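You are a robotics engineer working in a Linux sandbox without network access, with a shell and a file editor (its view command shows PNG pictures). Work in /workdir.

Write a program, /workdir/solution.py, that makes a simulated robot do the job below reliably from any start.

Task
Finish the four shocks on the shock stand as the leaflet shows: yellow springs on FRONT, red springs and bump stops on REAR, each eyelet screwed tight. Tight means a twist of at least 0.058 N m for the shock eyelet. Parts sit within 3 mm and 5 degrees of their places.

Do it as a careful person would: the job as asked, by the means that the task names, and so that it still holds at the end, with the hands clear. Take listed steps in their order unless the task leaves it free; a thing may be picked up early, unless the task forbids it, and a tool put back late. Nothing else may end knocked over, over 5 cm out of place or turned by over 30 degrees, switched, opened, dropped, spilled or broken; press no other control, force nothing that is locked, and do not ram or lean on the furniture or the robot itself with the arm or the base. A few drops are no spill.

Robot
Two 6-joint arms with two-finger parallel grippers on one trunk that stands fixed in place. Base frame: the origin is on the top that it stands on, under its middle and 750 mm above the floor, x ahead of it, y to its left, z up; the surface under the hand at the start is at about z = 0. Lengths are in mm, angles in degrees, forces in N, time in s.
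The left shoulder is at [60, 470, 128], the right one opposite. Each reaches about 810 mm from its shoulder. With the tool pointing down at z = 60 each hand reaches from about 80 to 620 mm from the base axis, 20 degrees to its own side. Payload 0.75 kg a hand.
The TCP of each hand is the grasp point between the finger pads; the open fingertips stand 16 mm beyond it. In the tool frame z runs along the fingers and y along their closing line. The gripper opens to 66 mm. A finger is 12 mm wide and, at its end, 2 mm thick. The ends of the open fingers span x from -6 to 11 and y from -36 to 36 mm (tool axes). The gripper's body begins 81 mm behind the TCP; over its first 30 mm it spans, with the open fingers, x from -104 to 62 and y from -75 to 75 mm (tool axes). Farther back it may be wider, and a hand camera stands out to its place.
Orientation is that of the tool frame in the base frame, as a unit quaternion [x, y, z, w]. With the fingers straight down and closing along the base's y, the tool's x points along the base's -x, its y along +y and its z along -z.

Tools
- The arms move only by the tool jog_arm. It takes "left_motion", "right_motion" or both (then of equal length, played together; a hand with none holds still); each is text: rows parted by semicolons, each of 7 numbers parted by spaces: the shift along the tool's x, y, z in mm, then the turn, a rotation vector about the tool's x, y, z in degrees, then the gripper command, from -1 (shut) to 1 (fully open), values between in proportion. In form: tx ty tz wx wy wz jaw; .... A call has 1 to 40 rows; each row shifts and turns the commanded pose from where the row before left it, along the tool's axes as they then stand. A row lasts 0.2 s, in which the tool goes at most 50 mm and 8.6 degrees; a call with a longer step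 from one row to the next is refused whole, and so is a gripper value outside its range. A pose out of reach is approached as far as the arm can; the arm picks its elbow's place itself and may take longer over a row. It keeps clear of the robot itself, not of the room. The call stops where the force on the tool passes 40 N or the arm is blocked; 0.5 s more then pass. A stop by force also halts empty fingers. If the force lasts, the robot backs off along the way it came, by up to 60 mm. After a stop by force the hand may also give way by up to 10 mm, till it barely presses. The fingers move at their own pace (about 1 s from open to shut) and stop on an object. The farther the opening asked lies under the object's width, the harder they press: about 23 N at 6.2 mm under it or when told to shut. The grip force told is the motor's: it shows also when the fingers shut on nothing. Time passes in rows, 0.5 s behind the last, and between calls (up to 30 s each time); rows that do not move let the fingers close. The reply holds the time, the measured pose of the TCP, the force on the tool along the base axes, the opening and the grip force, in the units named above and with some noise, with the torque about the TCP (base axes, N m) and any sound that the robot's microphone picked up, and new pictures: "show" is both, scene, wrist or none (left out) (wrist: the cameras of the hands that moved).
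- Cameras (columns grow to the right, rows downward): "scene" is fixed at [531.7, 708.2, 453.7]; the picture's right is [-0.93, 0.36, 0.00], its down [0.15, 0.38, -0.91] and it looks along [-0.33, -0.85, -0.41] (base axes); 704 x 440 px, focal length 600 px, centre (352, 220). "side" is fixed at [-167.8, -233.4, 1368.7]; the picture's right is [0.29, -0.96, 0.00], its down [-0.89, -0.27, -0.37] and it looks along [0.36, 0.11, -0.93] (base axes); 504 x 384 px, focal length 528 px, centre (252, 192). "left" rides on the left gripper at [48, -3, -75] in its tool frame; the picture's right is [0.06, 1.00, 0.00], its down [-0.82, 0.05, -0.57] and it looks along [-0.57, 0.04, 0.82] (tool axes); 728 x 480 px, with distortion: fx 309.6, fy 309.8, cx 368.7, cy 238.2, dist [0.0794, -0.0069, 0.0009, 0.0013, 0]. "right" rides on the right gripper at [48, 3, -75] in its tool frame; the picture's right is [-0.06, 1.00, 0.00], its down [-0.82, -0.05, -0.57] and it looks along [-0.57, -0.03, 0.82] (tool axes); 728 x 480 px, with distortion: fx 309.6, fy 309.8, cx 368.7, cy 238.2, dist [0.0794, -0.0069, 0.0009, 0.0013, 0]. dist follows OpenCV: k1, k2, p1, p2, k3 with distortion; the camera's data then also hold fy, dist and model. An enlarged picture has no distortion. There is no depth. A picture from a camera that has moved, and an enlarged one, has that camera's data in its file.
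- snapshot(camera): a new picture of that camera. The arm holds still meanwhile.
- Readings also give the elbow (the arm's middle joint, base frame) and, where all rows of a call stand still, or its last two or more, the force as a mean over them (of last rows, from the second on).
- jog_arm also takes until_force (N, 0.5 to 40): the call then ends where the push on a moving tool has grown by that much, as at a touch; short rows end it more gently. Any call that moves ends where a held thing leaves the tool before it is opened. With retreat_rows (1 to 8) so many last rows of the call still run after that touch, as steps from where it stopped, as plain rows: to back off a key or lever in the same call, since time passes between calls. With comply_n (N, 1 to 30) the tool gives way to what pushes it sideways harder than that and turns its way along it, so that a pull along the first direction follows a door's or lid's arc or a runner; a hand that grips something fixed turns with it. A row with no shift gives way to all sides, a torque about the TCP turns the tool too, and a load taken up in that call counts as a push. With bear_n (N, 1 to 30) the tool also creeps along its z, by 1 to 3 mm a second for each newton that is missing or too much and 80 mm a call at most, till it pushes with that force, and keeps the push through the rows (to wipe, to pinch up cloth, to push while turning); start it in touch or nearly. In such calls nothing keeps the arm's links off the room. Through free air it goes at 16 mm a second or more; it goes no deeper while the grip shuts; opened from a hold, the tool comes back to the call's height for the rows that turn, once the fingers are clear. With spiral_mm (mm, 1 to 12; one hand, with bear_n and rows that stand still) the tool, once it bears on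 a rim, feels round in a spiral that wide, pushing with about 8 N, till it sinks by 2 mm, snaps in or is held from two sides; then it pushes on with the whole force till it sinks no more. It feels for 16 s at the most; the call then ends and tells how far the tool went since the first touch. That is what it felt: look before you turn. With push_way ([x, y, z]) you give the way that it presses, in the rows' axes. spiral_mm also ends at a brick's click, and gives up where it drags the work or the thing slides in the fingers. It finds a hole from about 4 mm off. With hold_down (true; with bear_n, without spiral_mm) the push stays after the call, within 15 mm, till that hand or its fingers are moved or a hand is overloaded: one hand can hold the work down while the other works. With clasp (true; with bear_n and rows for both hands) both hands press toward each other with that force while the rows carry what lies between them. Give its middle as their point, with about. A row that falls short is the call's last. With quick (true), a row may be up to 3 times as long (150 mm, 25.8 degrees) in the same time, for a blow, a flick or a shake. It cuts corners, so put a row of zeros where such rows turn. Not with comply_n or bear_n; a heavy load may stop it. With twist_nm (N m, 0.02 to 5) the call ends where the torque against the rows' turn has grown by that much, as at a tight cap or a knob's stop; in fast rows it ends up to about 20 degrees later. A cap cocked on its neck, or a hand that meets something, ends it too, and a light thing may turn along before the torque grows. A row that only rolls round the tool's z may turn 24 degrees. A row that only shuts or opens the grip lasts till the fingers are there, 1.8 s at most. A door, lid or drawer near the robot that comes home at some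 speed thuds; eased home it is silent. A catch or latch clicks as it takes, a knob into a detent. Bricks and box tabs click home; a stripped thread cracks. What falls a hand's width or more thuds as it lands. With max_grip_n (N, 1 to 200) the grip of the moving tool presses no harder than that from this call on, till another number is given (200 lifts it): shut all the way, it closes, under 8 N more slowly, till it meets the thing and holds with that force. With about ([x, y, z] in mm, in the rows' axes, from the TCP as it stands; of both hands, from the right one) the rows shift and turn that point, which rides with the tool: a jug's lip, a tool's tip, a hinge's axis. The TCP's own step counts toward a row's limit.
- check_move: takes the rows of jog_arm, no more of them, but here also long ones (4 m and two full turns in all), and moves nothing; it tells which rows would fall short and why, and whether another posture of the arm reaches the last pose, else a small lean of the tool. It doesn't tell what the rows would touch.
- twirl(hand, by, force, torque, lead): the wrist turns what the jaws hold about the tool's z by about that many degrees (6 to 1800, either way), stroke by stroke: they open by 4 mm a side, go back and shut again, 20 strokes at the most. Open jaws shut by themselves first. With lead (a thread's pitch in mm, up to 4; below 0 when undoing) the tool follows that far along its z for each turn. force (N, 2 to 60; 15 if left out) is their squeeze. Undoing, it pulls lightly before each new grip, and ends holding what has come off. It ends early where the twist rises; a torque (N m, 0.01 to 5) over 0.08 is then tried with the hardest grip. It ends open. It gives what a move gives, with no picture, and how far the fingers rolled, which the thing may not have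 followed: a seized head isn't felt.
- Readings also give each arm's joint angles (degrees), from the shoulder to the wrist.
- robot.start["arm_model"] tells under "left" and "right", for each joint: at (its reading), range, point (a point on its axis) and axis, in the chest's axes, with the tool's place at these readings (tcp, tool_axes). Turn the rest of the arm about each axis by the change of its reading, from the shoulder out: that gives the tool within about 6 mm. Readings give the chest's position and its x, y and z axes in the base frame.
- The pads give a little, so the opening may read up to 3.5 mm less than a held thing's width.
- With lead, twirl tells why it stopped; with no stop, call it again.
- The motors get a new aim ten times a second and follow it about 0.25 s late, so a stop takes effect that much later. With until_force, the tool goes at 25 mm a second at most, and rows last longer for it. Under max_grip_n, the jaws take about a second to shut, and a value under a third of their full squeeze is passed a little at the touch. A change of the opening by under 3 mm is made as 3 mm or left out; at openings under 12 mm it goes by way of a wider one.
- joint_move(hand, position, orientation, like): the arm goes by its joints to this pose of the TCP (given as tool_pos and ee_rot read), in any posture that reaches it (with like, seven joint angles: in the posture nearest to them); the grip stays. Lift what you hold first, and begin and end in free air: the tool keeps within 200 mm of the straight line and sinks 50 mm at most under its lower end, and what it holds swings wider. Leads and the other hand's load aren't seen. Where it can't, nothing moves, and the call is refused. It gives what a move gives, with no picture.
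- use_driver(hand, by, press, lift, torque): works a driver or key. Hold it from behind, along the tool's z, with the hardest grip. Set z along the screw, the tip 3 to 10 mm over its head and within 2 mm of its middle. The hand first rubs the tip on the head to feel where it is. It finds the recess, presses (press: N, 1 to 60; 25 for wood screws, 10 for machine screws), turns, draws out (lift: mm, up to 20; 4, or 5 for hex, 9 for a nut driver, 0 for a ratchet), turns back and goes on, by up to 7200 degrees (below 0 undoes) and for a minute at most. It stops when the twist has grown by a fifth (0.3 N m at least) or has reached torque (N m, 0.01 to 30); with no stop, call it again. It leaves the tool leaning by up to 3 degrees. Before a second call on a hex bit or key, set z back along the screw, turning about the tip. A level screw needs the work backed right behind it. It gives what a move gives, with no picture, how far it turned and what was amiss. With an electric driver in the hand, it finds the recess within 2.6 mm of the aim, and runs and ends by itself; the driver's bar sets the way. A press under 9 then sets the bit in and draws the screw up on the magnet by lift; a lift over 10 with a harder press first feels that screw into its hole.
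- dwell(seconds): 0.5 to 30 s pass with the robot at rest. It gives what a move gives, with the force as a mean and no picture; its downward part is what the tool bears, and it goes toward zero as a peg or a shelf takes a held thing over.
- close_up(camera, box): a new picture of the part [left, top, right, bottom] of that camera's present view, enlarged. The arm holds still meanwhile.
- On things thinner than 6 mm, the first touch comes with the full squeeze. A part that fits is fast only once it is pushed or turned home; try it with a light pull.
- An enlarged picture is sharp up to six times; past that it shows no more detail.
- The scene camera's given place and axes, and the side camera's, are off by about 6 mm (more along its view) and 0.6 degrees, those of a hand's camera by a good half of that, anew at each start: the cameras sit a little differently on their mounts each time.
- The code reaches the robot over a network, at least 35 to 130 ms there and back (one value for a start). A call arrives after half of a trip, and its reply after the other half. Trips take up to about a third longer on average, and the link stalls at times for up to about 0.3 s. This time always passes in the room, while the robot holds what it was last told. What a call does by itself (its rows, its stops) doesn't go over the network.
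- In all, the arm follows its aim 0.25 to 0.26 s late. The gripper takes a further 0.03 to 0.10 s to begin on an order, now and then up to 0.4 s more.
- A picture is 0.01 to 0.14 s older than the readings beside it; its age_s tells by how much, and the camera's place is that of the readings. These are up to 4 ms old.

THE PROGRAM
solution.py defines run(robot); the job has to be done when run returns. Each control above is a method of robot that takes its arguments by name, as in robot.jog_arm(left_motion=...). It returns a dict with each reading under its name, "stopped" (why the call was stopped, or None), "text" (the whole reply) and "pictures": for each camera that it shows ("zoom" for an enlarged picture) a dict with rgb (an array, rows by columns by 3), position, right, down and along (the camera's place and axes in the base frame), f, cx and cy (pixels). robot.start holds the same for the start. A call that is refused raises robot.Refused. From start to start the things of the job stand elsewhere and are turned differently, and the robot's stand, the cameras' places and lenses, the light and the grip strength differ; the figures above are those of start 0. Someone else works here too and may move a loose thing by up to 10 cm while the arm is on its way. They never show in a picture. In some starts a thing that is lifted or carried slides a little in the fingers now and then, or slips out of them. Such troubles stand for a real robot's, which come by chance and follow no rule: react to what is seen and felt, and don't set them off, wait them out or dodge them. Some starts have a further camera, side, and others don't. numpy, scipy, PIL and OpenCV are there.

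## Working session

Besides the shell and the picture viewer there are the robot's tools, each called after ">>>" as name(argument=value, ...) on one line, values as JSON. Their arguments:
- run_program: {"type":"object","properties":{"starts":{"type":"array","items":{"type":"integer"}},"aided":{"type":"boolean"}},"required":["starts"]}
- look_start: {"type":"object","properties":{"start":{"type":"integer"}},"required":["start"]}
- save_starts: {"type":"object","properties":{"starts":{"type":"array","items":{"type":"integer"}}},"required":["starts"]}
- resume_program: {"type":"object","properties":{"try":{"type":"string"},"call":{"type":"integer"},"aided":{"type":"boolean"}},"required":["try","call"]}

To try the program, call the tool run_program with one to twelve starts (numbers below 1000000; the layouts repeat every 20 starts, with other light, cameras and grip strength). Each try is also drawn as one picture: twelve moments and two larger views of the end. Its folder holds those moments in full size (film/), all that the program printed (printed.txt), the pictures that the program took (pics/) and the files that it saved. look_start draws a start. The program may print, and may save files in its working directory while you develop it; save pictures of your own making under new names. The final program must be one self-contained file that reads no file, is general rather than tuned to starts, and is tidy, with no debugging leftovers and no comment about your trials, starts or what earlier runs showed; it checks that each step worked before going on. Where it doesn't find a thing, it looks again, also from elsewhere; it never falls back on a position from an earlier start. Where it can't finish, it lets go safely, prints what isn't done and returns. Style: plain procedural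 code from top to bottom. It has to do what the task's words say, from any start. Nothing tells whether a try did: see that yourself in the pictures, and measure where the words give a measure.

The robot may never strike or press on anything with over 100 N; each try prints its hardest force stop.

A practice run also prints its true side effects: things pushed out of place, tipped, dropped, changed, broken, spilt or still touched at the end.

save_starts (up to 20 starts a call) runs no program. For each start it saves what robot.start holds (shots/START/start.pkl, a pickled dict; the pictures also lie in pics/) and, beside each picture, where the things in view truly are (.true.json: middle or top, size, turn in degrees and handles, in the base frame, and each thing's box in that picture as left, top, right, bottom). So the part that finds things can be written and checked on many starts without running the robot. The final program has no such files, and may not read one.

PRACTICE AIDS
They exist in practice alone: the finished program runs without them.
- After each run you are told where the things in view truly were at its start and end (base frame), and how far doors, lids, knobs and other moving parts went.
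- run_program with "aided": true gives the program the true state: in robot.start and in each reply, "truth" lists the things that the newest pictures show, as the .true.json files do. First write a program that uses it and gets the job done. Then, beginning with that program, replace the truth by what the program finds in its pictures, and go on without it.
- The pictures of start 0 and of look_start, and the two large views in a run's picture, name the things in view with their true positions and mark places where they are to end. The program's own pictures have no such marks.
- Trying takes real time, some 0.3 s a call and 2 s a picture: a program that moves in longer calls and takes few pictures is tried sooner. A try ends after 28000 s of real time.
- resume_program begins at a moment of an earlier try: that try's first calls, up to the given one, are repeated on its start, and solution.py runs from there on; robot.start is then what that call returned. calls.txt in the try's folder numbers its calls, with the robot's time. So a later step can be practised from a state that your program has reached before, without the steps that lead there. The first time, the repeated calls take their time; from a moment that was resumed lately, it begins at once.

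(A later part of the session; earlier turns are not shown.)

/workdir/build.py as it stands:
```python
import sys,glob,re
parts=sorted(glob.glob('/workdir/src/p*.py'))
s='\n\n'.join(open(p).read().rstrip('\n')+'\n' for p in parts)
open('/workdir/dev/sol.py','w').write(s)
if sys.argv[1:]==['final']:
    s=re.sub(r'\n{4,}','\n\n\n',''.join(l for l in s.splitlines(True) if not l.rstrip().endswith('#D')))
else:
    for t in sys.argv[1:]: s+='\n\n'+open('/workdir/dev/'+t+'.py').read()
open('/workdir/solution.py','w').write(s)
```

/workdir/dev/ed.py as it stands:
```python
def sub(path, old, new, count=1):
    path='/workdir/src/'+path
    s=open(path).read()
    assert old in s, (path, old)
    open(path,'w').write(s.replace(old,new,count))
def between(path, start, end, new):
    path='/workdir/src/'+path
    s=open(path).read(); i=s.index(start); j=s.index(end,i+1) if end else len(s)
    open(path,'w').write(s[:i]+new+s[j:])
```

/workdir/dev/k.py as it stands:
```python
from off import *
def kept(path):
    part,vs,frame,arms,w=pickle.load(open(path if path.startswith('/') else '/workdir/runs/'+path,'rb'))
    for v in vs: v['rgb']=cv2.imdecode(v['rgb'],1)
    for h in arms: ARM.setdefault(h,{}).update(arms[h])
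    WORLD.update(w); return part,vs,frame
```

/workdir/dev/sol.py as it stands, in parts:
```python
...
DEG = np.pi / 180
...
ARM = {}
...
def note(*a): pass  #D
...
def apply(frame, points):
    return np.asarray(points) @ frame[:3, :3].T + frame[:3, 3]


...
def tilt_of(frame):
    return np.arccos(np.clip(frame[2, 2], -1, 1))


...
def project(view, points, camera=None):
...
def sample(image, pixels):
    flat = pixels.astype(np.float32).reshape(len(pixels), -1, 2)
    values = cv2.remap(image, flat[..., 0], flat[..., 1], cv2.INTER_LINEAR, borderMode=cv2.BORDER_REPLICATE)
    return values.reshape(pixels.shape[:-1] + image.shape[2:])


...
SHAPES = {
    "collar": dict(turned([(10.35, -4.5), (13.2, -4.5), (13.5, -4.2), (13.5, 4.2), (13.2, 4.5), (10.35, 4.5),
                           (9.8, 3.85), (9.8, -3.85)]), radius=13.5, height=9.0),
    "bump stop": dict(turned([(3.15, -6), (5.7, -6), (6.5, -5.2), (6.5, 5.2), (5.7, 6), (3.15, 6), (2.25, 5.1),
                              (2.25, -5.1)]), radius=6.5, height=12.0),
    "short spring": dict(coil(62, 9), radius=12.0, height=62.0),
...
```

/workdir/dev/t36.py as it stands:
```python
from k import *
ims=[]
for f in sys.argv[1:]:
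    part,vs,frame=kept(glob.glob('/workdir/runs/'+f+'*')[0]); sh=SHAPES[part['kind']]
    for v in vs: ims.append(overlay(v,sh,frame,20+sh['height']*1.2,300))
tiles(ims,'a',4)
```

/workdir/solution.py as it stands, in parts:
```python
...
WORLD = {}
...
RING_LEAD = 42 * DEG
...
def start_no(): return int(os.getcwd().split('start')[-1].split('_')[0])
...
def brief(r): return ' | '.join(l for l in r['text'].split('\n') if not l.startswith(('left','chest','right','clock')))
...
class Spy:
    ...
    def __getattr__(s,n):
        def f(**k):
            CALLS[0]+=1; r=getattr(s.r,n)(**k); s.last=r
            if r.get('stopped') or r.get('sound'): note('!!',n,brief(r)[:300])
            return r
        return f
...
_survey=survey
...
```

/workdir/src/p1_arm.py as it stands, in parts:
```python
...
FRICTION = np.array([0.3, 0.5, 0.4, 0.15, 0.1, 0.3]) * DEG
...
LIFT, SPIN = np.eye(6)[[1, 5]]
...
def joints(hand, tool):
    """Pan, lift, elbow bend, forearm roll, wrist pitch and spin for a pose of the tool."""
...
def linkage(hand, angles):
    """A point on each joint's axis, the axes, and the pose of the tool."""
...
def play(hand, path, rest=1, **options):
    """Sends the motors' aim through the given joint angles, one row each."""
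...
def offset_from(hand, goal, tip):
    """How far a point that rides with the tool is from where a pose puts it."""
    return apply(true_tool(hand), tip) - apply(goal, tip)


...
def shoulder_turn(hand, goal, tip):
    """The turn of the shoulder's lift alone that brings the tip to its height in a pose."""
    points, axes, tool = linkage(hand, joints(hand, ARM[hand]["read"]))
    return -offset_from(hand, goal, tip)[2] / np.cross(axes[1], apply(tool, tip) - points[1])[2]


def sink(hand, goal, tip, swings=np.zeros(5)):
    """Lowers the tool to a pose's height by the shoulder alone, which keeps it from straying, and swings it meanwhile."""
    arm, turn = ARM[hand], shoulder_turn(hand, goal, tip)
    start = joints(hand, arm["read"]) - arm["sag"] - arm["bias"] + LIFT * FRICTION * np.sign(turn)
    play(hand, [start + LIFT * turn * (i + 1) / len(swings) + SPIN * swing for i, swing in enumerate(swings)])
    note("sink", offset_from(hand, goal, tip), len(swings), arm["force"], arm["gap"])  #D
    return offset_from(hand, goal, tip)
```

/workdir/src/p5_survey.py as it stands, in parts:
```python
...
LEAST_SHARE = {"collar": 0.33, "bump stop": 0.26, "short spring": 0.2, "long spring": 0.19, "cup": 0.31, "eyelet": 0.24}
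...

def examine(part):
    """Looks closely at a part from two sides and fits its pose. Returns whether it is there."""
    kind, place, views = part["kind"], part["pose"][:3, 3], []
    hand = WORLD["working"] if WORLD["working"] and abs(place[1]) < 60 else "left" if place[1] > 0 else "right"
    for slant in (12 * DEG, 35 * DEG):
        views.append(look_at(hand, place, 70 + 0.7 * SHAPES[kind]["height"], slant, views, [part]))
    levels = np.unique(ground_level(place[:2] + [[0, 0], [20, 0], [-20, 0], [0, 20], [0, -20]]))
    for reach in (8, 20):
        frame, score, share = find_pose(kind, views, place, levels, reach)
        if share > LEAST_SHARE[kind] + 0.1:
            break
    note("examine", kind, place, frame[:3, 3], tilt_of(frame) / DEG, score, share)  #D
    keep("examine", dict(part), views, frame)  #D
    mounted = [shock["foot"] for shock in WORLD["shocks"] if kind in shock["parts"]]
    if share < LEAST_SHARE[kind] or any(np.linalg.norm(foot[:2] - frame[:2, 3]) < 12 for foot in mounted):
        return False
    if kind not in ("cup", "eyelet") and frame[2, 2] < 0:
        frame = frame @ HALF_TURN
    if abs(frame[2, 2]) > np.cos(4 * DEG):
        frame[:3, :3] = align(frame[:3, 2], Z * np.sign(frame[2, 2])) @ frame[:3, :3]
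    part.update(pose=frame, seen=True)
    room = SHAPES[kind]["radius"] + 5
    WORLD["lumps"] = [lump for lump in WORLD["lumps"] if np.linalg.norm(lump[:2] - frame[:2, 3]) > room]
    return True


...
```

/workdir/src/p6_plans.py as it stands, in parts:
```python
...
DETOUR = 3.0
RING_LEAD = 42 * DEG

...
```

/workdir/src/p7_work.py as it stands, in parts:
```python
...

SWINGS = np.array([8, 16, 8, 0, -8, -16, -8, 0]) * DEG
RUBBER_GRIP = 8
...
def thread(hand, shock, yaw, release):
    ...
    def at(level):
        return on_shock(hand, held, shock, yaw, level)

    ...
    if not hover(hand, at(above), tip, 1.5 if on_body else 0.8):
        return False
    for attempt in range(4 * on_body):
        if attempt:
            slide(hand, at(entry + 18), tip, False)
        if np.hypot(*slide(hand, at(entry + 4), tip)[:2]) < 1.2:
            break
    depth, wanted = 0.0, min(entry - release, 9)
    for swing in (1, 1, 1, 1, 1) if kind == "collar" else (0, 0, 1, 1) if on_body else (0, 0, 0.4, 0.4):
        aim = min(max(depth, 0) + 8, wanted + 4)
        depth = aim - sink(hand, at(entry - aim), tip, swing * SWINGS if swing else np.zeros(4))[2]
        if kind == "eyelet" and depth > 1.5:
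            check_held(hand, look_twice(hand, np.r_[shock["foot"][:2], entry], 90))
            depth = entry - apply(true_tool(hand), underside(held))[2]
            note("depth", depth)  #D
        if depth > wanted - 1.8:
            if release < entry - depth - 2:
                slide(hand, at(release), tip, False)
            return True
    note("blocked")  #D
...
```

```bash
cd /workdir; awk '$1>=815 && $1<=870' runs/032_start44/log.txt | grep -v "nudge" | sed -E 's/ +/ /g; s/\[ /[/g' | cut -c1-130; echo; awk '$1>=700 && $1<=745' runs/032_start58/log.txt | grep -v "nudge" | sed -E 's/ +/ /g; s/\[ /[/g' | cut -c1-130
```

```text
 815 1352 hover [-0.43 -0.78 0.28]
 817 1354 shut [-0.40 -0.73 -0.46] 5.90
 818 1355 mount eyelet -84.00 131.86 3.00 0.96 39.68
 822 1362 held [0.14 0.36 0.04] [-0.07 0.41 0.09] (28.61 0.49) (32.10 0.53)
 822 1362 stand [-0.02 0.02 0.01] [0.01 0.01 0.06] 80.34 0.30
 823 1364 hover [2.95 -3.93 -2.20]
 824 1366 hover [0.59 -0.94 -4.33]
 825 1368 hover [0.19 -0.05 -1.00]
 826 1370 sink [0.78 0.71 7.68] 4 [-4.40 -4.30 4.80] 5.90
 827 1372 sink [0.86 0.75 7.89] 4 [-0.70 -1.30 7.00] 5.90
 828 1377 sink [1.14 0.83 8.10] 8 [-2.70 -4.10 5.20] 5.90
 829 1381 sink [1.95 1.26 7.92] 8 [-0.40 -0.40 8.50] 5.90
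 829 1381 blocked
 830 1383 mount eyelet -84.00 131.96 3.00 0.96 39.87
 834 1387 held [0.01 0.16 0.01] [-0.01 0.10 0.12] (28.11 0.46) (29.45 0.48)
 834 1387 stand [-0.01 0.04 0.02] [0.00 0.01 0.06] 103.60 0.33
 835 1389 hover [2.42 -5.18 -3.78]
 836 1391 hover [-1.28 0.76 -1.53]
 837 1392 hover [0.78 -0.74 0.96]
 838 1393 hover [0.21 -0.38 -2.03]
 839 1395 sink [0.67 0.36 7.75] 4 [-2.90 -3.20 5.50] 5.90
 840 1398 sink [0.89 0.72 7.98] 4 [-4.00 -4.60 5.00] 5.90
 841 1402 sink [1.62 1.12 8.00] 8 [-1.10 -1.90 7.70] 5.90
 842 1407 sink [2.21 1.19 8.00] 8 [-1.50 -2.00 6.60] 5.90
 842 1407 blocked
 843 1409 mount eyelet -84.00 132.08 3.00 0.96 39.84
 847 1413 held [-0.01 0.05 0.01] [0.01 0.07 0.04] (33.22 0.52) (33.25 0.52)
 847 1414 stand [0.05 0.01 0.02] [0.01 0.01 0.05] 98.49 0.33
 848 1416 hover [0.72 -5.09 -3.57]
 849 1418 hover [1.56 -0.89 -1.93]
 850 1419 hover [2.01 -0.90 1.05]
 851 1421 hover [0.62 -0.36 -0.15]
 852 1423 sink [0.20 0.43 7.91] 4 [-3.60 -2.70 6.60] 5.90
 853 1426 sink [0.32 0.49 7.98] 4 [-3.80 -5.10 4.70] 5.90
 854 1431 sink [-0.82 0.30 6.82] 8 [-3.80 -5.00 4.70] 5.90
 855 1436 sink [-0.97 -0.66 4.14] 8 [-1.10 0.30 10.10] 5.90
 858 1440 held [0.07 -0.37 0.03] [0.15 0.12 0.05] (27.75 0.45) (28.19 0.47)
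 858 1440 depth 4.44
 863 1445 on shock eyelet [-0.08 -0.05 3.19] [0.08 -0.09 132.18] 28.57 0.41
 863 1445 == checkpoint screw-84
 867 1449 stand [-0.05 0.14 -0.01] [0.01 0.01 -0.05] 78.28 0.30
 867 1449 on shock eyelet [0.03 0.02 3.01] [-0.04 0.01 132.13] 59.59 0.42
 867 1449 ring right 132.13 0.00 [54.46 -46.62 41.38 -0.82 97.62 -79.97]
 868 1451 hover [1.96 -5.29 -1.80]
 869 1452 hover [1.39 -1.21 -0.48]
 870 1453 hover [-0.44 -0.72 -2.52]

 702 1167 shut [-0.13 -1.18 -1.11] 5.90
 703 1170 mount eyelet -28.00 132.48 3.00 1.32 33.43
 707 1176 held [0.20 0.08 -1.15] [-0.33 1.15 3.12] (9.49 0.28) (38.06 0.53)
 707 1177 stand [-0.43 -0.02 -0.03] [0.01 0.01 0.01] 102.82 0.30
 708 1181 hover [-1.36 0.85 -3.53]
 709 1183 hover [-2.74 2.21 -3.77]
 710 1185 hover [-0.57 0.56 -2.27]
 711 1188 sink [-0.29 1.36 8.03] 4 [-4.60 -6.00 4.60] 5.90
 712 1191 sink [-0.21 1.95 8.08] 4 [2.20 1.30 10.50] 5.90
 713 1195 sink [-0.00 2.97 8.25] 8 [-2.40 -4.20 3.90] 5.90
 714 1200 sink [0.08 3.96 8.32] 8 [2.00 0.40 9.90] 5.90
 714 1200 blocked
 715 1201 mount eyelet -28.00 135.43 3.00 1.25 35.06
 719 1206 held [-0.03 0.15 0.01] [-0.05 -0.36 0.03] (41.39 0.55) (41.49 0.55)
 719 1207 stand [0.03 -0.03 -0.04] [0.01 0.02 -0.00] 118.46 0.31
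 720 1210 hover [-2.15 2.50 -3.68]
 721 1213 hover [-0.60 -1.41 -4.88]
 722 1215 hover [-1.87 1.10 0.64]
 723 1218 hover [-0.17 1.21 -3.79]
 724 1220 hover [-0.67 -0.00 -2.13]
 725 1222 sink [-1.14 0.74 7.99] 4 [0.20 -1.00 6.20] 5.90
 726 1225 sink [-0.38 2.01 8.21] 4 [0.50 -1.40 6.30] 5.90
 727 1230 sink [-0.08 3.09 7.87] 8 [-2.00 -3.30 3.90] 5.90
 728 1235 sink [0.40 4.31 8.18] 8 [-3.30 -6.20 3.10] 5.90
 728 1235 blocked
 729 1237 mount eyelet -28.00 135.43 3.00 1.26 35.02
 733 1241 held [0.08 -0.02 -0.05] [-0.01 -0.16 -0.05] (40.36 0.54) (40.78 0.55)
 733 1242 stand [-0.03 0.07 -0.03] [0.02 0.01 -0.00] 113.79 0.31
 734 1245 hover [-2.40 1.37 -4.03]
 735 1247 hover [-0.88 1.48 -3.97]
 736 1250 hover [-0.25 0.75 -3.75]
 737 1252 hover [0.07 0.64 -1.67]
 738 1254 sink [0.68 -0.43 6.69] 4 [-1.60 -3.40 4.30] 5.90
 739 1257 sink [0.50 -1.77 4.28] 4 [-5.40 -8.10 -0.10] 5.90
 742 1261 held [0.18 0.01 -0.07] [0.01 0.38 -0.15] (40.28 0.53) (40.36 0.53)
 742 1261 depth 4.18
```

```bash
cd /workdir; for s in 46 58 53; do echo == $s; grep -E " screw | tight|ring " runs/032_start$s/log.txt | sed -E 's/ +/ /g; s/\[ /[/g' | awk '$3=="ring" || $4>1400' | cut -c1-100; done
```

```text
== 46
 337 608 examine short spring [413.10 -203.25 47.00] [413.04 -203.62 47.23] 0.15 53.55 0.29
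 348 623 mount short spring 28.00 105.00 2.00 1.35 37.04
 369 664 on shock short spring [0.23 0.10 -2.95] [-0.33 0.35 134.89] 21.72 0.30
 377 675 examine short spring [430.07 188.45 47.00] [430.05 187.92 46.90] 0.30 80.81 0.33
 389 693 mount short spring 84.00 300.00 0.00 1.22 38.43
 408 733 on shock short spring [0.02 0.01 -0.96] [0.35 0.42 -47.16] 31.08 0.33
 416 747 examine long spring [430.14 -249.99 54.00] [430.00 -247.97 53.75] 0.21 60.47 0.28
 426 764 mount long spring -84.00 45.00 0.00 1.12 48.59
 445 792 on shock long spring [0.13 -0.12 0.92] [0.05 0.61 -47.28] 19.10 0.27
 453 807 examine long spring [429.82 127.42 54.00] [429.98 129.99 53.87] 0.19 66.13 0.29
 462 821 mount long spring -28.00 300.00 2.00 1.34 42.21
 485 860 on shock long spring [0.18 0.11 0.70] [0.26 0.01 -0.07] 34.93 0.33
 669 1126 ring right 132.67 0.00 [48.61 -57.28 58.07 4.11 91.93 -82.63]
 699 1193 screw 1437.60 94.52 6.10 0.09 0.00 [-0.38 0.65 -0.28] 49.01
 704 1205 screw 1455.60 -67.27 6.10 0.06 0.00 [0.43 0.07 -0.06] 30.76
 708 1212 screw 1473.60 -49.36 6.10 0.13 0.08 [0.35 0.13 -0.17] 12.86
 712 1219 screw 1486.46 -36.60 6.70 0.18 0.14 [0.38 0.24 -0.19] 0.11
 712 1219 tight 1486.46 6.70 [0.05 0.05 0.04 0.06 0.05 0.06 0.03 0.07 0.06 0.09] 0.14 0.11
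 764 1296 ring right 133.78 0.00 [52.71 -46.22 39.90 4.13 99.01 -79.57]
 791 1372 screw 1434.66 94.71 6.10 0.05 0.00 [-1.45 0.47 1.79] 53.08
 796 1382 screw 1452.66 -67.19 6.10 0.03 -0.01 [-0.65 -0.27 2.43] 34.94
 800 1390 screw 1470.66 -49.34 6.10 0.07 0.03 [-0.78 -0.19 2.38] 17.07
 804 1398 screw 1487.73 -32.36 6.10 0.12 0.05 [-0.89 -0.04 2.36] 0.09
 808 1406 screw 1505.73 -14.25 6.70 0.15 0.14 [-0.99 0.06 2.26] -17.97
 808 1406 tight 1505.73 6.70 [0.06 0.06 0.08 0.08 0.04 0.10 0.02 0.02 0.06 0.05] 0.14 -17.97
 852 1463 ring left 132.55 4.75 [-59.41 -39.09 30.90 3.47 93.43 -10.53]
 885 1541 screw 1440.00 -10.86 6.10 0.08 0.00 [-0.05 -0.11 -3.06] 46.27
 889 1548 screw 1458.00 6.88 6.10 0.07 0.04 [0.04 -0.02 -3.10] 28.52
 893 1555 screw 1476.00 24.68 6.10 0.10 0.04 [0.08 0.02 -2.98] 10.75
 897 1562 screw 1486.75 35.60 6.10 0.08 0.06 [0.12 0.07 -3.01] -0.20
 901 1569 screw 1504.75 53.48 6.40 0.13 0.12 [0.02 -0.03 -3.10] -18.08
 901 1569 tight 1504.75 6.40 [0.05 0.05 0.06 0.05 0.05 0.08 0.05 0.07 0.07 0.04 0.08] 0.12 -18.08
 939 1617 ring left 132.15 0.00 [-56.06 -47.72 45.80 3.51 91.90 -6.79]
 966 1690 screw 1440.00 -7.11 6.10 0.10 0.00 [-0.26 -0.51 1.64] 45.83
 970 1697 screw 1458.00 10.84 6.10 0.08 0.06 [-0.33 -0.53 1.52] 27.85
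 974 1704 screw 1476.00 28.69 6.10 0.05 0.07 [-0.31 -0.60 1.53] 10.01
 978 1709 screw 1486.01 38.51 6.40 0.17 0.11 [-0.30 -0.72 1.54] 0.21
 978 1709 tight 1486.01 6.40 [0.01 0.01 0.06 0.02 0.07 0.04 0.03 0.06 0.09 0.08 0.10] 0.11 0.21
== 58
 282 490 examine short spring [429.31 -141.18 47.00] [429.73 -139.82 46.80] 0.07 32.39 0.25
 293 507 mount short spring 28.00 60.00 8.00 1.65 33.29
 314 538 on shock short spring [0.00 -0.02 -2.54] [-0.17 0.23 134.63] 34.56 0.36
 322 550 examine short spring [444.06 256.54 47.00] [443.02 257.00 47.06] 0.25 75.63 0.32
 333 564 mount short spring 84.00 300.00 0.00 1.28 56.03
 353 596 on shock short spring [-0.16 -0.16 -3.47] [0.12 0.28 -91.55] 30.23 0.34
 361 612 examine long spring [429.51 -199.03 54.00] [429.99 -198.08 54.30] 0.09 17.03 0.22
 371 631 mount long spring -84.00 60.00 0.00 1.21 35.90
 396 673 on shock long spring [0.06 0.00 1.21] [0.59 1.62 -47.69] 9.26 0.23
 404 687 examine long spring [430.05 179.01 54.00] [430.02 180.06 53.92] 0.13 58.71 0.28
 415 704 mount long spring -28.00 285.00 0.00 1.34 42.79
 438 746 on shock long spring [-0.04 0.01 -1.19] [0.07 0.39 -134.17] 22.82 0.29
 628 1050 ring right 132.39 0.00 [55.28 -50.45 47.00 1.74 89.62 -76.41]
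 666 1118 screw 1431.38 94.63 6.20 0.11 0.00 [0.52 -0.93 2.27] 54.61
 671 1126 screw 1449.38 -67.33 6.10 0.08 0.02 [0.03 -0.88 1.25] 36.61
 675 1133 screw 1467.38 -49.54 6.10 0.15 0.05 [0.00 -1.14 1.15] 18.80
 679 1140 screw 1485.38 -31.28 6.20 0.13 0.10 [-0.04 -1.08 1.20] 0.61
 683 1147 screw 1494.51 -22.34 6.60 0.25 0.17 [-0.01 -1.27 1.39] -8.33
 683 1147 tight 1494.51 6.60 [0.07 0.07 0.09 0.07 0.04 0.08 0.06 0.08 0.10 0.11] 0.17 -8.33
 751 1271 ring right 134.80 4.25 [58.71 -41.27 31.27 1.67 91.87 -75.36]
 778 1343 screw 1430.26 94.59 6.10 0.13 0.00 [2.37 -0.53 2.01] 58.14
 783 1354 screw 1448.26 -67.43 6.10 0.09 0.03 [0.95 -0.54 -2.46] 40.22
 787 1362 screw 1466.26 -49.39 6.10 0.09 0.03 [1.51 -0.09 -2.32] 22.18
 791 1370 screw 1484.26 -31.59 6.10 0.11 0.06 [0.76 -0.56 -2.25] 4.43
 795 1378 screw 1488.68 -27.26 6.10 0.11 0.08 [1.48 -0.22 -2.27] 0.04
 799 1387 screw 1501.64 -14.27 6.20 0.16 0.14 [0.96 -0.44 -2.23] -12.91
 799 1387 tight 1501.64 6.20 [0.07 0.07 0.11 0.08 0.09 0.08 0.08 0.08 0.10 0.13] 0.14 -12.91
 842 1445 ring left 132.73 0.00 [-56.26 -47.31 44.96 2.20 91.41 -11.60]
 869 1519 screw 1440.00 -12.08 6.10 0.12 0.00 [-0.20 0.51 1.80] 46.75
 873 1525 screw 1458.00 5.85 6.10 0.09 0.03 [-0.18 0.67 1.80] 28.80
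 877 1532 screw 1476.00 23.90 6.20 0.14 0.07 [-0.22 0.72 1.91] 10.78
 881 1540 screw 1486.78 34.70 6.20 0.15 0.13 [-0.12 0.84 1.94] -0.01
 881 1540 tight 1486.78 6.20 [0.07 0.07 0.11 0.06 0.07 0.06 0.07 0.03 0.09 0.04 0.12] 0.13 -0.01
 950 1645 ring left 130.33 0.00 [-52.37 -57.88 62.16 2.20 84.79 -5.31]
 978 1715 screw 1440.00 -6.27 6.10 0.12 0.00 [-0.13 0.89 2.03] 44.74
 982 1723 screw 1458.00 12.04 6.20 0.06 0.01 [-0.10 0.94 2.00] 26.47
 986 1730 screw 1476.00 30.04 6.20 0.09 0.06 [0.05 0.93 1.96] 8.44
 990 1739 screw 1484.44 38.24 6.60 0.15 0.09 [0.05 1.04 1.85] 0.25
 994 1746 screw 1496.65 50.53 7.40 0.18 0.16 [0.24 1.45 1.85] -12.01
 994 1746 tight 1496.65 7.40 [0.07 0.07 0.10 0.10 0.06 0.09 0.02 0.07 0.08 0.02 0.12] 0.16 -12.01
== 53
 257 445 examine short spring [440.08 -130.26 47.00] [439.99 -129.92 46.93] 0.15 42.55 0.27
 266 458 mount short spring 28.00 90.00 4.00 1.46 43.15
 285 486 on shock short spring [0.15 -0.09 0.04] [-0.34 -0.03 -89.88] 38.34 0.37
 293 498 examine short spring [438.17 249.57 47.00] [439.79 247.65 47.10] 0.19 75.32 0.32
 303 514 mount short spring 84.00 300.00 0.00 1.24 55.95
 322 541 on shock short spring [-0.09 -0.08 0.92] [0.07 0.23 -45.70] 28.12 0.32
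 330 553 examine long spring [439.47 -188.65 54.00] [439.73 -187.85 53.19] 0.15 10.73 0.21
 339 568 mount long spring -84.00 60.00 0.00 1.21 48.74
 358 597 on shock long spring [0.28 -0.21 -0.29] [-0.32 0.16 -45.71] 31.89 0.32
 366 612 examine long spring [439.63 188.39 54.00] [439.98 189.83 54.15] 0.11 56.04 0.27
 376 629 mount long spring -28.00 285.00 0.00 1.23 42.53
 395 660 on shock long spring [0.25 0.04 -2.60] [0.28 0.24 90.83] 25.24 0.30
 628 1051 ring right 132.94 0.00 [54.54 -48.09 43.81 0.11 94.82 -79.74]
 654 1116 screw 1434.98 94.62 6.10 0.08 0.00 [-0.36 0.56 1.85] 52.01
 659 1124 screw 1452.98 -67.07 6.10 0.10 0.04 [-0.15 0.50 2.00] 33.68
 663 1131 screw 1470.98 -49.32 6.10 0.09 0.06 [-0.28 0.68 1.88] 15.96
 667 1137 screw 1486.95 -33.57 6.70 0.23 0.15 [-0.41 0.61 1.97] 0.21
 667 1137 tight 1486.95 6.70 [0.07 0.07 0.05 0.07 0.06 0.02 0.08 0.08 0.04 0.08] 0.15 0.21
 706 1186 ring right 132.67 5.50 [57.90 -39.96 29.88 0.05 95.17 -76.16]
 734 1265 screw 1431.16 94.74 6.40 0.07 0.01 [-0.67 0.72 1.27] 55.18
 739 1277 screw 1449.16 -67.24 6.10 0.11 0.03 [-0.29 -0.24 2.05] 37.02
 743 1284 screw 1467.16 -49.30 6.10 0.07 0.05 [-0.49 -0.50 2.01] 19.08
 747 1290 screw 1485.16 -31.47 6.10 0.19 0.13 [-0.77 -0.51 1.96] 1.28
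 747 1290 tight 1485.16 6.10 [0.06 0.06 0.04 0.07 0.07 0.08 0.04 0.10 0.09] 0.13 1.28
 792 1352 ring left 132.36 0.00 [-54.44 -47.37 44.88 -2.02 92.27 -9.54]
 820 1426 screw 1440.00 -10.05 6.10 0.11 0.00 [-0.26 0.19 1.64] 46.19
 824 1432 screw 1458.00 7.79 6.10 0.07 0.03 [-0.28 0.20 1.65] 28.34
 828 1439 screw 1476.00 25.98 6.10 0.10 0.06 [-0.42 0.20 1.65] 10.18
 832 1446 screw 1486.18 36.03 6.10 0.14 0.11 [-0.40 0.19 1.65] 0.12
 832 1446 tight 1486.18 6.10 [0.05 0.05 0.06 0.10 0.05 0.04 0.05 0.08 0.06 0.09 0.11] 0.11 0.12
 873 1493 ring left 133.42 0.00 [-50.46 -57.80 61.83 -2.03 85.77 -6.60]
 903 1572 screw 1440.00 -7.37 6.10 0.07 0.00 [0.03 0.15 2.04] 47.53
 907 1580 screw 1458.00 11.21 6.10 0.06 0.02 [-0.17 0.12 1.90] 29.02
 911 1587 screw 1476.00 28.92 6.10 0.07 0.02 [-0.33 0.10 1.87] 11.34
 915 1593 screw 1487.34 40.36 6.10 0.04 0.03 [-0.34 0.16 1.89] -0.18
 919 1598 screw 1505.34 58.24 6.10 0.08 0.03 [-0.26 0.03 1.77] -18.01
 923 1605 screw 1523.34 76.23 6.10 0.07 0.05 [-0.25 0.01 1.77] -35.99
 927 1612 screw 1541.34 94.03 6.40 0.15 0.13 [-0.22 0.02 1.78] -53.86
 927 1612 tight 1541.34 6.40 [0.05 0.05 0.04 0.07 0.09 0.09 0.03 0.05 0.06 0.07] 0.13 -53.86
```

```bash
cd /workdir; cat dev/ed.py; cat > /tmp/e1.py <<'EOF'
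import sys; sys.path.insert(0,'/workdir/dev')
from ed import *
# springs: colour of the wire
sub('p5_survey.py','''def examine(part):''','''def sureness(kind, frame, views, share):
    """Above one if a fit is surely a part. A spring's thin wire has weak edges, so its colour counts instead."""
    if "spring" not in kind or share < 0.6 * LEAST_SHARE[kind]:
        return share / LEAST_SHARE[kind]
    wire, strong = apply(frame, SHAPES[kind]["curves"][:, :3]), int(kind == "short spring")
    colours = np.log(np.vstack([sample(view["rgb"], project(view, wire)) for view in views]) + 12.0)
    return np.mean(colours[:, strong] - colours[:, strong + 1] > 0.45) / 0.72


def examine(part):''')
sub('p5_survey.py','''        if share > LEAST_SHARE[kind] + 0.1:
            break
    note("examine", kind, place, frame[:3, 3], tilt_of(frame) / DEG, score, share)  #D''','''        sure = sureness(kind, frame, views, share)
        if sure > 1.3:
            break
    note("examine", kind, place, frame[:3, 3], tilt_of(frame) / DEG, sure, share)  #D''')
sub('p5_survey.py','''    if share < LEAST_SHARE[kind] or any(''','''    if sure < 1 or any(''')
# stirring
between('p1_arm.py','def sink(hand','    note("sink"','''def sink(hand, goal, tip, wiggles=np.zeros((5, 6))):
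    """Lowers the tool to a pose's height by the shoulder alone, which keeps it from straying.

    The wiggles, one set of joint angles for each row, are laid over that move.
    """
    arm, turn = ARM[hand], shoulder_turn(hand, goal, tip)
    start = joints(hand, arm["read"]) - arm["sag"] - arm["bias"] + LIFT * FRICTION * np.sign(turn)
    play(hand, [start + LIFT * turn * (i + 1) / len(wiggles) + wiggle for i, wiggle in enumerate(wiggles)])
''')
sub('p1_arm.py','len(swings), arm','len(wiggles), arm')
open('/workdir/src/p1_arm.py','a').write('''

def stirring(hand, goal, tip):
    """Wiggles of the wrist that take the tip over its place in a pose and round it in small circles."""
    points, axes, tool = linkage(hand, joints(hand, ARM[hand]["read"]))
    slope = np.cross(axes, apply(tool, tip) - points)[3:5, :2]
    phases = np.linspace(0, 4 * np.pi, 17)[1:]
    circles = 2.5 * np.sqrt(np.abs(np.sin(phases / 4)))[:, None] * np.c_[np.cos(phases), np.sin(phases)]
    return (circles - offset_from(hand, goal, tip)[:2]) @ np.linalg.inv(slope) @ np.eye(6)[3:5]
''')
sub('p7_work.py','SWINGS = np.array([8, 16, 8, 0, -8, -16, -8, 0]) * DEG','SWINGS = np.outer([8, 16, 8, 0, -8, -16, -8, 0], SPIN) * DEG')
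between('p7_work.py','    for swing in (1, 1, 1, 1, 1)','        if kind == "eyelet" and depth','''    for attempt in range(5):
        aim = min(max(depth, 0) + 8, wanted + 4)
        if kind == "collar" or on_body and attempt > 1:
            offset = sink(hand, at(entry - aim), tip, SWINGS)
        elif attempt and not on_body:
            offset = sink(hand, at(entry - aim), tip, stirring(hand, at(entry), tip))
        else:
            offset = sink(hand, at(entry - aim), tip)
        depth = aim - offset[2]
        if depth < 1.5 and np.hypot(*offset[:2]) > 3:
            break
''')
sub('p6_plans.py','RING_LEAD = 42 * DEG','RING_LEAD = 46 * DEG')
EOF
python3 /tmp/e1.py; sed -n '/^def thread/,/^def mount/p' src/p7_work.py; sed -n '/^def sink/,$p' src/p1_arm.py
```

```text
def sub(path, old, new, count=1):
    path='/workdir/src/'+path
    s=open(path).read()
    assert old in s, (path, old)
    open(path,'w').write(s.replace(old,new,count))
def between(path, start, end, new):
    path='/workdir/src/'+path
    s=open(path).read(); i=s.index(start); j=s.index(end,i+1) if end else len(s)
    open(path,'w').write(s[:i]+new+s[j:])
def thread(hand, shock, yaw, release):
    """Takes the held part down a shock to a level. Returns False, with the part lifted off again, if it jams."""
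    def at(level):
        return on_shock(hand, held, shock, yaw, level)

    held = ARM[hand]["held"]
    kind, tip, entry, above = held["kind"], underside(held), entry_level(held["kind"], shock), tip_level(shock) + 4
    on_body = entry < tip_level(shock)
    if not hover(hand, at(above), tip, 1.5 if on_body else 0.8):
        return False
    for attempt in range(4 * on_body):
        if attempt:
            slide(hand, at(entry + 18), tip, False)
        if np.hypot(*slide(hand, at(entry + 4), tip)[:2]) < 1.2:
            break
    depth, wanted = 0.0, min(entry - release, 9)
    for attempt in range(5):
        aim = min(max(depth, 0) + 8, wanted + 4)
        if kind == "collar" or on_body and attempt > 1:
            offset = sink(hand, at(entry - aim), tip, SWINGS)
        elif attempt and not on_body:
            offset = sink(hand, at(entry - aim), tip, stirring(hand, at(entry), tip))
        else:
            offset = sink(hand, at(entry - aim), tip)
        depth = aim - offset[2]
        if depth < 1.5 and np.hypot(*offset[:2]) > 3:
            break
        if kind == "eyelet" and depth > 1.5:
            check_held(hand, look_twice(hand, np.r_[shock["foot"][:2], entry], 90))
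            depth = entry - apply(true_tool(hand), underside(held))[2]
            note("depth", depth)  #D
        if depth > wanted - 1.8:
            if release < entry - depth - 2:
                slide(hand, at(release), tip, False)
            return True
    note("blocked")  #D
    slide(hand, at(above + 6), tip, False)
    return False


def mount(hand, shock):
def sink(hand, goal, tip, wiggles=np.zeros((5, 6))):
    """Lowers the tool to a pose's height by the shoulder alone, which keeps it from straying.

    The wiggles, one set of joint angles for each row, are laid over that move.
    """
    arm, turn = ARM[hand], shoulder_turn(hand, goal, tip)
    start = joints(hand, arm["read"]) - arm["sag"] - arm["bias"] + LIFT * FRICTION * np.sign(turn)
    play(hand, [start + LIFT * turn * (i + 1) / len(wiggles) + wiggle for i, wiggle in enumerate(wiggles)])
    note("sink", offset_from(hand, goal, tip), len(wiggles), arm["force"], arm["gap"])  #D
    return offset_from(hand, goal, tip)


def stirring(hand, goal, tip):
    """Wiggles of the wrist that take the tip over its place in a pose and round it in small circles."""
    points, axes, tool = linkage(hand, joints(hand, ARM[hand]["read"]))
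    slope = np.cross(axes, apply(tool, tip) - points)[3:5, :2]
    phases = np.linspace(0, 4 * np.pi, 17)[1:]
    circles = 2.5 * np.sqrt(np.abs(np.sin(phases / 4)))[:, None] * np.c_[np.cos(phases), np.sin(phases)]
    return (circles - offset_from(hand, goal, tip)[:2]) @ np.linalg.inv(slope) @ np.eye(6)[3:5]
```

```bash
cd /workdir; cat > dev/r4.py <<'EOF'
_rng=np.random.default_rng(start_no())
DROPS={k:int(_rng.integers(1,3)) for k in STEPS if _rng.random()<(0.8 if 'spring' in k else 0.45)}
ARMED=[None]
_pick=pick
def pick(hand,part,grip):
    _pick(hand,part,grip); k=part['kind']
    if k in DROPS:
        DROPS[k]-=1
        if DROPS[k]==0: ARMED[0]=hand
class Dropper(Spy):
    def jog_arm(s,**k):
        h=ARMED[0]
        if h and h+'_motion' in k and k[h+'_motion'].count(';')>5:
            ARMED[0]=None; rows=[r.split() for r in k[h+'_motion'].split(';')]
            n=int(_rng.integers(1,min(len(rows)-3,12))); jaw='%.3f'%(2*(ARM[h]['gap']+8)/66-1)
            rows=rows[:n]+[r[:6]+[jaw] for r in rows[n:n+3]]+[['0']*6+[jaw]]*3+[['0']*6+['-1']]
            CALLS[0]+=1; r=dict(s.r.jog_arm(**{h+'_motion':';'.join(' '.join(r) for r in rows)}))
            note('!! DROP',ARM[h]['held']['kind'],n,np.array(r[h+'_tool_pos']),brief(r)[:200])
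            r['stopped']='practice drop'; return r
        return Spy.__getattr__(s,'jog_arm')(**k)
def survey():
    if WORLD['surveys']>=14: raise RuntimeError('too many surveys')
    note('SURVEY'); _survey()
_run=run
def run(robot):
    note('drops',DROPS)
    try: _run(Dropper(robot))
    except Exception: note(traceback.format_exc()); print(traceback.format_exc(-3))
    note('END')
EOF
python3 build.py hooks r4 && python3 -m py_compile solution.py && python3 - <<'EOF'
import numpy as np
STEPS = ("collar", "bump stop", "short spring", "long spring", "cup", "eyelet")
for s in (40,42,43,47,48,49,50,51,52,54,56,57,59):
    r=np.random.default_rng(s); print(s,{k:int(r.integers(1,3)) for k in STEPS if r.random()<(0.8 if 'spring' in k else 0.45)})
EOF
```

```text
40 {'long spring': 1}
42 {'bump stop': 1, 'short spring': 2, 'long spring': 2}
43 {'bump stop': 2, 'long spring': 1, 'cup': 2, 'eyelet': 2}
47 {'short spring': 1, 'cup': 1, 'eyelet': 1}
48 {'collar': 1, 'short spring': 2, 'long spring': 2}
49 {'collar': 2, 'bump stop': 2, 'short spring': 2, 'long spring': 2}
50 {'short spring': 1, 'long spring': 2, 'eyelet': 2}
51 {'bump stop': 1, 'short spring': 1, 'long spring': 2}
52 {'short spring': 2, 'long spring': 1, 'eyelet': 1}
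54 {'collar': 1, 'bump stop': 2, 'short spring': 2, 'long spring': 1, 'eyelet': 2}
56 {'bump stop': 2, 'short spring': 2, 'long spring': 1, 'eyelet': 1}
57 {'long spring': 1, 'cup': 1, 'eyelet': 1}
59 {'short spring': 2, 'long spring': 1, 'cup': 2}
```

>>> run_program(starts=[49,52])

```text
start 49: the program ran to its end; ended at 1420 s after 620 calls; force stops 0; side effects: none; picture: runs/033_start49/film.png
truly, at the start (base frame, mm): preload collar middle [355.0, 249.0, 21.0], turned 3.0 degrees; short spring middle [447.0, 256.0, 47.0], turned -104.0 degrees; spring cup middle [226.0, 138.0, 22.0], turned 105.0 degrees; preload collar middle [511.0, -241.0, 5.0], turned -79.0 degrees; short spring middle [430.0, -135.0, 47.0], turned -90.0 degrees; spring cup middle [201.0, -296.0, 6.0], turned 166.0 degrees; preload collar middle [254.0, -47.0, 21.0], turned 162.0 degrees; long spring middle [430.0, 185.0, 54.0], turned -90.0 degrees; spring cup middle [414.0, 0.0, 22.0], turned -28.0 degrees; preload collar middle [476.0, -308.0, 5.0], turned -30.0 degrees; long spring middle [430.0, -193.0, 54.0], turned -90.0 degrees; spring cup middle [396.0, -304.0, 6.0], turned -162.0 degrees; bump stop middle [430.0, -251.0, 22.0], turned -90.0 degrees; shock eyelet middle [270.0, 301.0, 30.0], turned -90.0 degrees; shock eyelet middle [270.0, -251.0, 30.0], turned -90.0 degrees; shock eyelet middle [350.0, 301.0, 30.0], turned -90.0 degrees
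truly, at the end (base frame, mm): preload collar middle [350.0, 53.0, 51.0], turned -12.0 degrees; short spring middle [306.0, 217.0, 28.0], turned 150.0 degrees; spring cup middle [226.0, 138.0, 22.0], turned 105.0 degrees; preload collar middle [350.0, 109.0, 51.0], turned -135.0 degrees; short spring middle [350.0, 54.0, 86.0], turned -99.0 degrees; spring cup middle [201.0, -296.0, 6.0], turned 166.0 degrees; preload collar middle [350.0, -3.0, 51.0], turned 103.0 degrees; long spring middle [430.0, 185.0, 54.0], turned -90.0 degrees; spring cup middle [414.0, 0.0, 22.0], turned -28.0 degrees; bump stop middle [350.0, -3.0, 108.0], turned -86.0 degrees; preload collar middle [350.0, -59.0, 51.0], turned 165.0 degrees; long spring middle [430.0, -193.0, 54.0], turned -90.0 degrees; spring cup middle [396.0, -304.0, 6.0], turned -162.0 degrees; bump stop middle [350.0, -59.0, 108.0], turned -58.0 degrees; shock eyelet middle [270.0, 301.0, 30.0], turned -90.0 degrees; shock eyelet middle [270.0, -251.0, 30.0], turned -90.0 degrees
Mishap: the right arm was stopped: practice drop.
Mishap: the left arm was stopped: practice drop.
Mishap: the left arm was stopped: practice drop.
Mishap: the short spring is no longer where it was.
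Mishap: the short spring is no longer where it was.
Mishap: the short spring is no longer where it was.
Mishap: the short spring is no longer where it was.
Mishap: the short spring is no longer where it was.
Mishap: the short spring is no longer where it was.
Mishap: the short spring is no longer where it was.
Mishap: the short spring is no longer where it was.
Mishap: the short spring is no longer where it was.
Mishap: the short spring is no longer where it was.
Not done: short spring on the outer FRONT shock; long spring on the outer REAR shock; long spring on the inner REAR shock; cup on the outer REAR shock; cup on the inner REAR shock; cup on the inner FRONT shock; cup on the outer FRONT shock; eyelet on the outer REAR shock; eyelet on the inner REAR shock; eyelet on the inner FRONT shock; eyelet on the outer FRONT shock; tightening the eyelet of the outer REAR shock; tightening the eyelet of the inner REAR shock; tightening the eyelet of the inner FRONT shock; tightening the eyelet of the outer FRONT shock.

start 52: the program ran to its end; ended at 3097 s after 1326 calls; force stops 0; side effects: none; picture: runs/033_start52/film.png
truly, at the start (base frame, mm): preload collar middle [180.0, 80.0, 5.0], turned 39.0 degrees; short spring middle [430.0, 143.0, 47.0], turned -90.0 degrees; spring cup middle [199.0, 186.0, 10.0], turned 24.0 degrees; preload collar middle [171.0, -346.0, 5.0], turned 45.0 degrees; short spring middle [430.0, -235.0, 47.0], turned -90.0 degrees; spring cup middle [415.0, -409.0, 6.0], turned -74.0 degrees; preload collar middle [190.0, 243.0, 5.0], turned 8.0 degrees; long spring middle [415.0, 101.0, 54.0], turned 52.0 degrees; spring cup middle [479.0, 71.0, 22.0], turned 24.0 degrees; bump stop middle [430.0, 201.0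, 22.0], turned -90.0 degrees; preload collar middle [486.0, -350.0, 21.0], turned 28.0 degrees; long spring middle [430.0, -293.0, 54.0], turned -90.0 degrees; spring cup middle [347.0, -243.0, 22.0], turned 157.0 degrees; bump stop middle [421.0, -360.0, 22.0], turned 135.0 degrees; shock eyelet middle [270.0, 201.0, 30.0], turned -90.0 degrees; shock eyelet middle [256.0, -368.0, 21.0], turned 106.0 degrees
truly, at the end (base frame, mm): preload collar middle [350.0, -47.0, 51.0], turned -169.0 degrees; short spring middle [428.0, 155.0, 51.0], turned -90.0 degrees; spring cup middle [199.0, 186.0, 10.0], turned 23.0 degrees; preload collar middle [350.0, -103.0, 51.0], turned -135.0 degrees; short spring middle [350.0, -47.0, 86.0], turned -60.0 degrees; spring cup middle [415.0, -409.0, 6.0], turned -74.0 degrees; preload collar middle [350.0, 9.0, 51.0], turned 160.0 degrees; long spring middle [415.0, 101.0, 54.0], turned 52.0 degrees; spring cup middle [479.0, 71.0, 22.0], turned 24.0 degrees; bump stop middle [350.0, -103.0, 108.0], turned -31.0 degrees; preload collar middle [350.0, -159.0, 51.0], turned 72.0 degrees; long spring middle [430.0, -293.0, 54.0], turned -90.0 degrees; spring cup middle [347.0, -243.0, 22.0], turned 157.0 degrees; bump stop middle [350.0, -159.0, 108.0], turned 151.0 degrees; shock eyelet middle [270.0, 201.0, 30.0], turned -90.0 degrees; shock eyelet middle [256.0, -368.0, 21.0], turned 106.0 degrees
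Mishap: the left arm was stopped: practice drop.
Mishap: a short spring is not to be found.
Mishap: a short spring is not to be found.
Mishap: a short spring is not to be found.
Traceback (most recent call last):
  File "solution.py", line 1767, in bring_part
    part = find_part(kind)
  File "solution.py", line 1351, in find_part
    survey()
    ~~~~~~^^
  File "solution.py", line 2041, in survey
    if WORLD['surveys']>=14: raise RuntimeError('too many surveys')
                             ^^^^^^^^^^^^^^^^^^^^^^^^^^^^^^^^^^^^^^
RuntimeError: too many surveys
```

```bash
cd /workdir; grep -nE "DROP|TROUBLE|SURVEY|examine|last look|grip|set down" runs/033_start49/log.txt | sed -E 's/ +/ /g; s/\[ /[/g' | cut -c1-150 | tail -42
```

```text
237: 498 837 TROUBLE the short spring is no longer where it was
238: 504 845 examine short spring [481.36 285.87 27.93] [481.20 285.63 27.60] 89.75 1.38 0.39
239: 504 852 grip left 9.39 46.95 0.00
240: 507 859 last look [0.11 0.15 0.06] 57.70 0.44
248: 514 867 set down [315.00 210.00 16.00] 240.00 -85.50 4.31 5.11
250: 520 880 set down [315.00 210.00 16.00] 240.00 -85.50 -12.54 5.16
256: 535 903 examine short spring [314.80 210.55 29.75] [315.48 211.98 27.62] 90.05 1.36 0.43
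257: 535 910 grip left 6.14 59.79 34.00
258: 538 918 last look [0.06 0.05 0.00] -25.72 0.08
259: 538 918 TROUBLE the short spring is no longer where it was
260: 544 927 examine short spring [315.48 211.98 27.62] [315.43 211.92 27.49] 90.06 1.37 0.43
261: 544 935 grip left 6.14 59.67 34.00
262: 548 946 last look [-0.04 0.01 -0.00] -27.19 0.08
263: 548 946 TROUBLE the short spring is no longer where it was
264: 554 955 examine short spring [315.43 211.92 27.49] [315.49 211.97 27.60] 90.12 1.38 0.41
265: 554 962 grip left 6.14 59.67 34.00
266: 558 972 last look [0.21 0.30 -0.02] -19.07 0.11
267: 558 972 TROUBLE the short spring is no longer where it was
268: 564 983 examine short spring [315.49 211.97 27.60] [315.41 211.94 27.62] 90.08 1.38 0.41
269: 564 990 grip left 6.14 59.64 34.00
270: 568 1000 last look [0.14 0.26 -0.01] -22.22 0.10
271: 568 1000 TROUBLE the short spring is no longer where it was
272: 574 1008 examine short spring [315.41 211.94 27.62] [315.52 212.01 27.64] 90.11 1.38 0.42
273: 574 1015 grip left 6.14 59.69 34.00
274: 578 1024 last look [0.21 0.29 -0.02] -18.52 0.12
275: 578 1024 TROUBLE the short spring is no longer where it was
276: 584 1032 examine short spring [315.52 212.01 27.64] [315.48 211.95 27.53] 90.12 1.37 0.41
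277: 584 1039 grip left 6.14 59.67 34.00
278: 588 1046 last look [-0.16 -0.27 0.00] -20.30 0.11
279: 588 1046 TROUBLE the short spring is no longer where it was
280: 594 1054 examine short spring [315.48 211.95 27.53] [315.49 211.91 27.51] 90.11 1.38 0.40
281: 594 1062 grip left 6.14 59.73 34.00
282: 598 1069 last look [0.20 0.28 -0.01] -21.71 0.10
283: 598 1069 TROUBLE the short spring is no longer where it was
284: 604 1078 examine short spring [315.49 211.91 27.51] [315.47 211.90 27.52] 90.11 1.38 0.42
285: 604 1086 grip left 6.14 59.70 34.00
286: 608 1094 last look [-0.03 -0.03 -0.00] -27.52 0.07
287: 608 1094 TROUBLE the short spring is no longer where it was
288: 614 1102 examine short spring [315.47 211.90 27.52] [315.50 211.96 27.60] 90.07 1.37 0.41
289: 614 1110 grip left 6.14 59.68 34.00
290: 618 1117 last look [0.14 0.22 -0.01] -23.20 0.09
291: 618 1117 TROUBLE the short spring is no longer where it was
```

```bash
cd /workdir; grep -E "DROP|TROUBLE|SURVEY|examine short" runs/033_start52/log.txt | sed -E 's/ +/ /g; s/\[ /[/g' | cut -c1-150 | head -24; python3 dev/t36.py $(ls runs/033_start49/kept/*last.pkl | tail -1 | sed 's/runs\///; s/_last.*//') $(ls runs/033_start49/kept/*examine.pkl | tail -1 | sed 's/runs\///; s/_exam.*//') $(grep -A3 "DROP" runs/033_start52/log.txt >/dev/null; grep "examine short" runs/033_start52/log.txt | sed -n 3,4p | awk '{printf "033_start52/kept/%04d ",$1}')
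```

```text
 6 7 SURVEY
 258 432 examine short spring [429.98 -229.26 47.00] [429.92 -230.04 46.95] 0.14 1.34 0.26
 295 484 examine short spring [430.31 149.11 47.00] [430.08 147.95 46.83] 0.27 1.34 0.33
 306 501 !! DROP short spring 1 [428.40 143.80 177.50] 
 306 501 TROUBLE the left arm was stopped: practice drop
 307 502 SURVEY
 351 583 examine short spring [429.85 151.58 47.00] [426.15 161.97 47.33] 3.59 0.74 0.15
 357 595 examine short spring [539.68 95.54 31.00] [557.28 82.84 13.51] 88.92 0.06 0.12
 363 609 examine short spring [330.47 -46.12 65.00] [349.83 -42.58 64.64] 1.25 1.01 0.18
 369 620 examine short spring [317.25 22.19 47.00] [308.85 10.78 45.07] 92.82 0.43 0.09
 377 638 examine short spring [370.60 -55.46 65.00] [350.49 -40.12 64.53] 0.50 1.05 0.18
 385 651 examine short spring [215.61 -334.89 47.00] [218.93 -333.14 28.83] 92.64 0.20 0.04
 393 665 examine short spring [174.05 419.30 31.00] [192.41 439.80 12.67] 89.10 0.35 0.07
 393 665 SURVEY
 439 742 examine short spring [431.48 161.66 47.00] [427.90 158.39 47.70] 3.08 0.56 0.11
 445 753 examine short spring [543.83 114.56 31.00] [562.95 95.59 12.32] 87.93 0.58 0.12
 451 764 examine short spring [535.31 75.28 31.00] [553.57 86.61 12.40] 88.88 0.09 0.12
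 457 775 examine short spring [330.49 7.43 65.00] [330.07 23.08 27.40] 88.67 0.50 0.10
 463 784 examine short spring [410.17 143.23 47.00] [428.00 153.03 29.77] 89.53 0.56 0.12
 469 797 examine short spring [203.10 563.93 31.00] [218.95 582.56 12.24] 93.50 0.24 0.05
 469 797 SURVEY
 515 875 examine short spring [421.12 155.57 47.00] [424.72 164.24 45.80] 2.41 0.77 0.14
 521 887 examine short spring [445.96 142.18 47.00] [429.15 149.26 47.89] 1.15 0.77 0.13
 527 897 examine short spring [539.31 95.01 31.00] [519.82 85.29 9.31] 89.12 0.57 0.11
```

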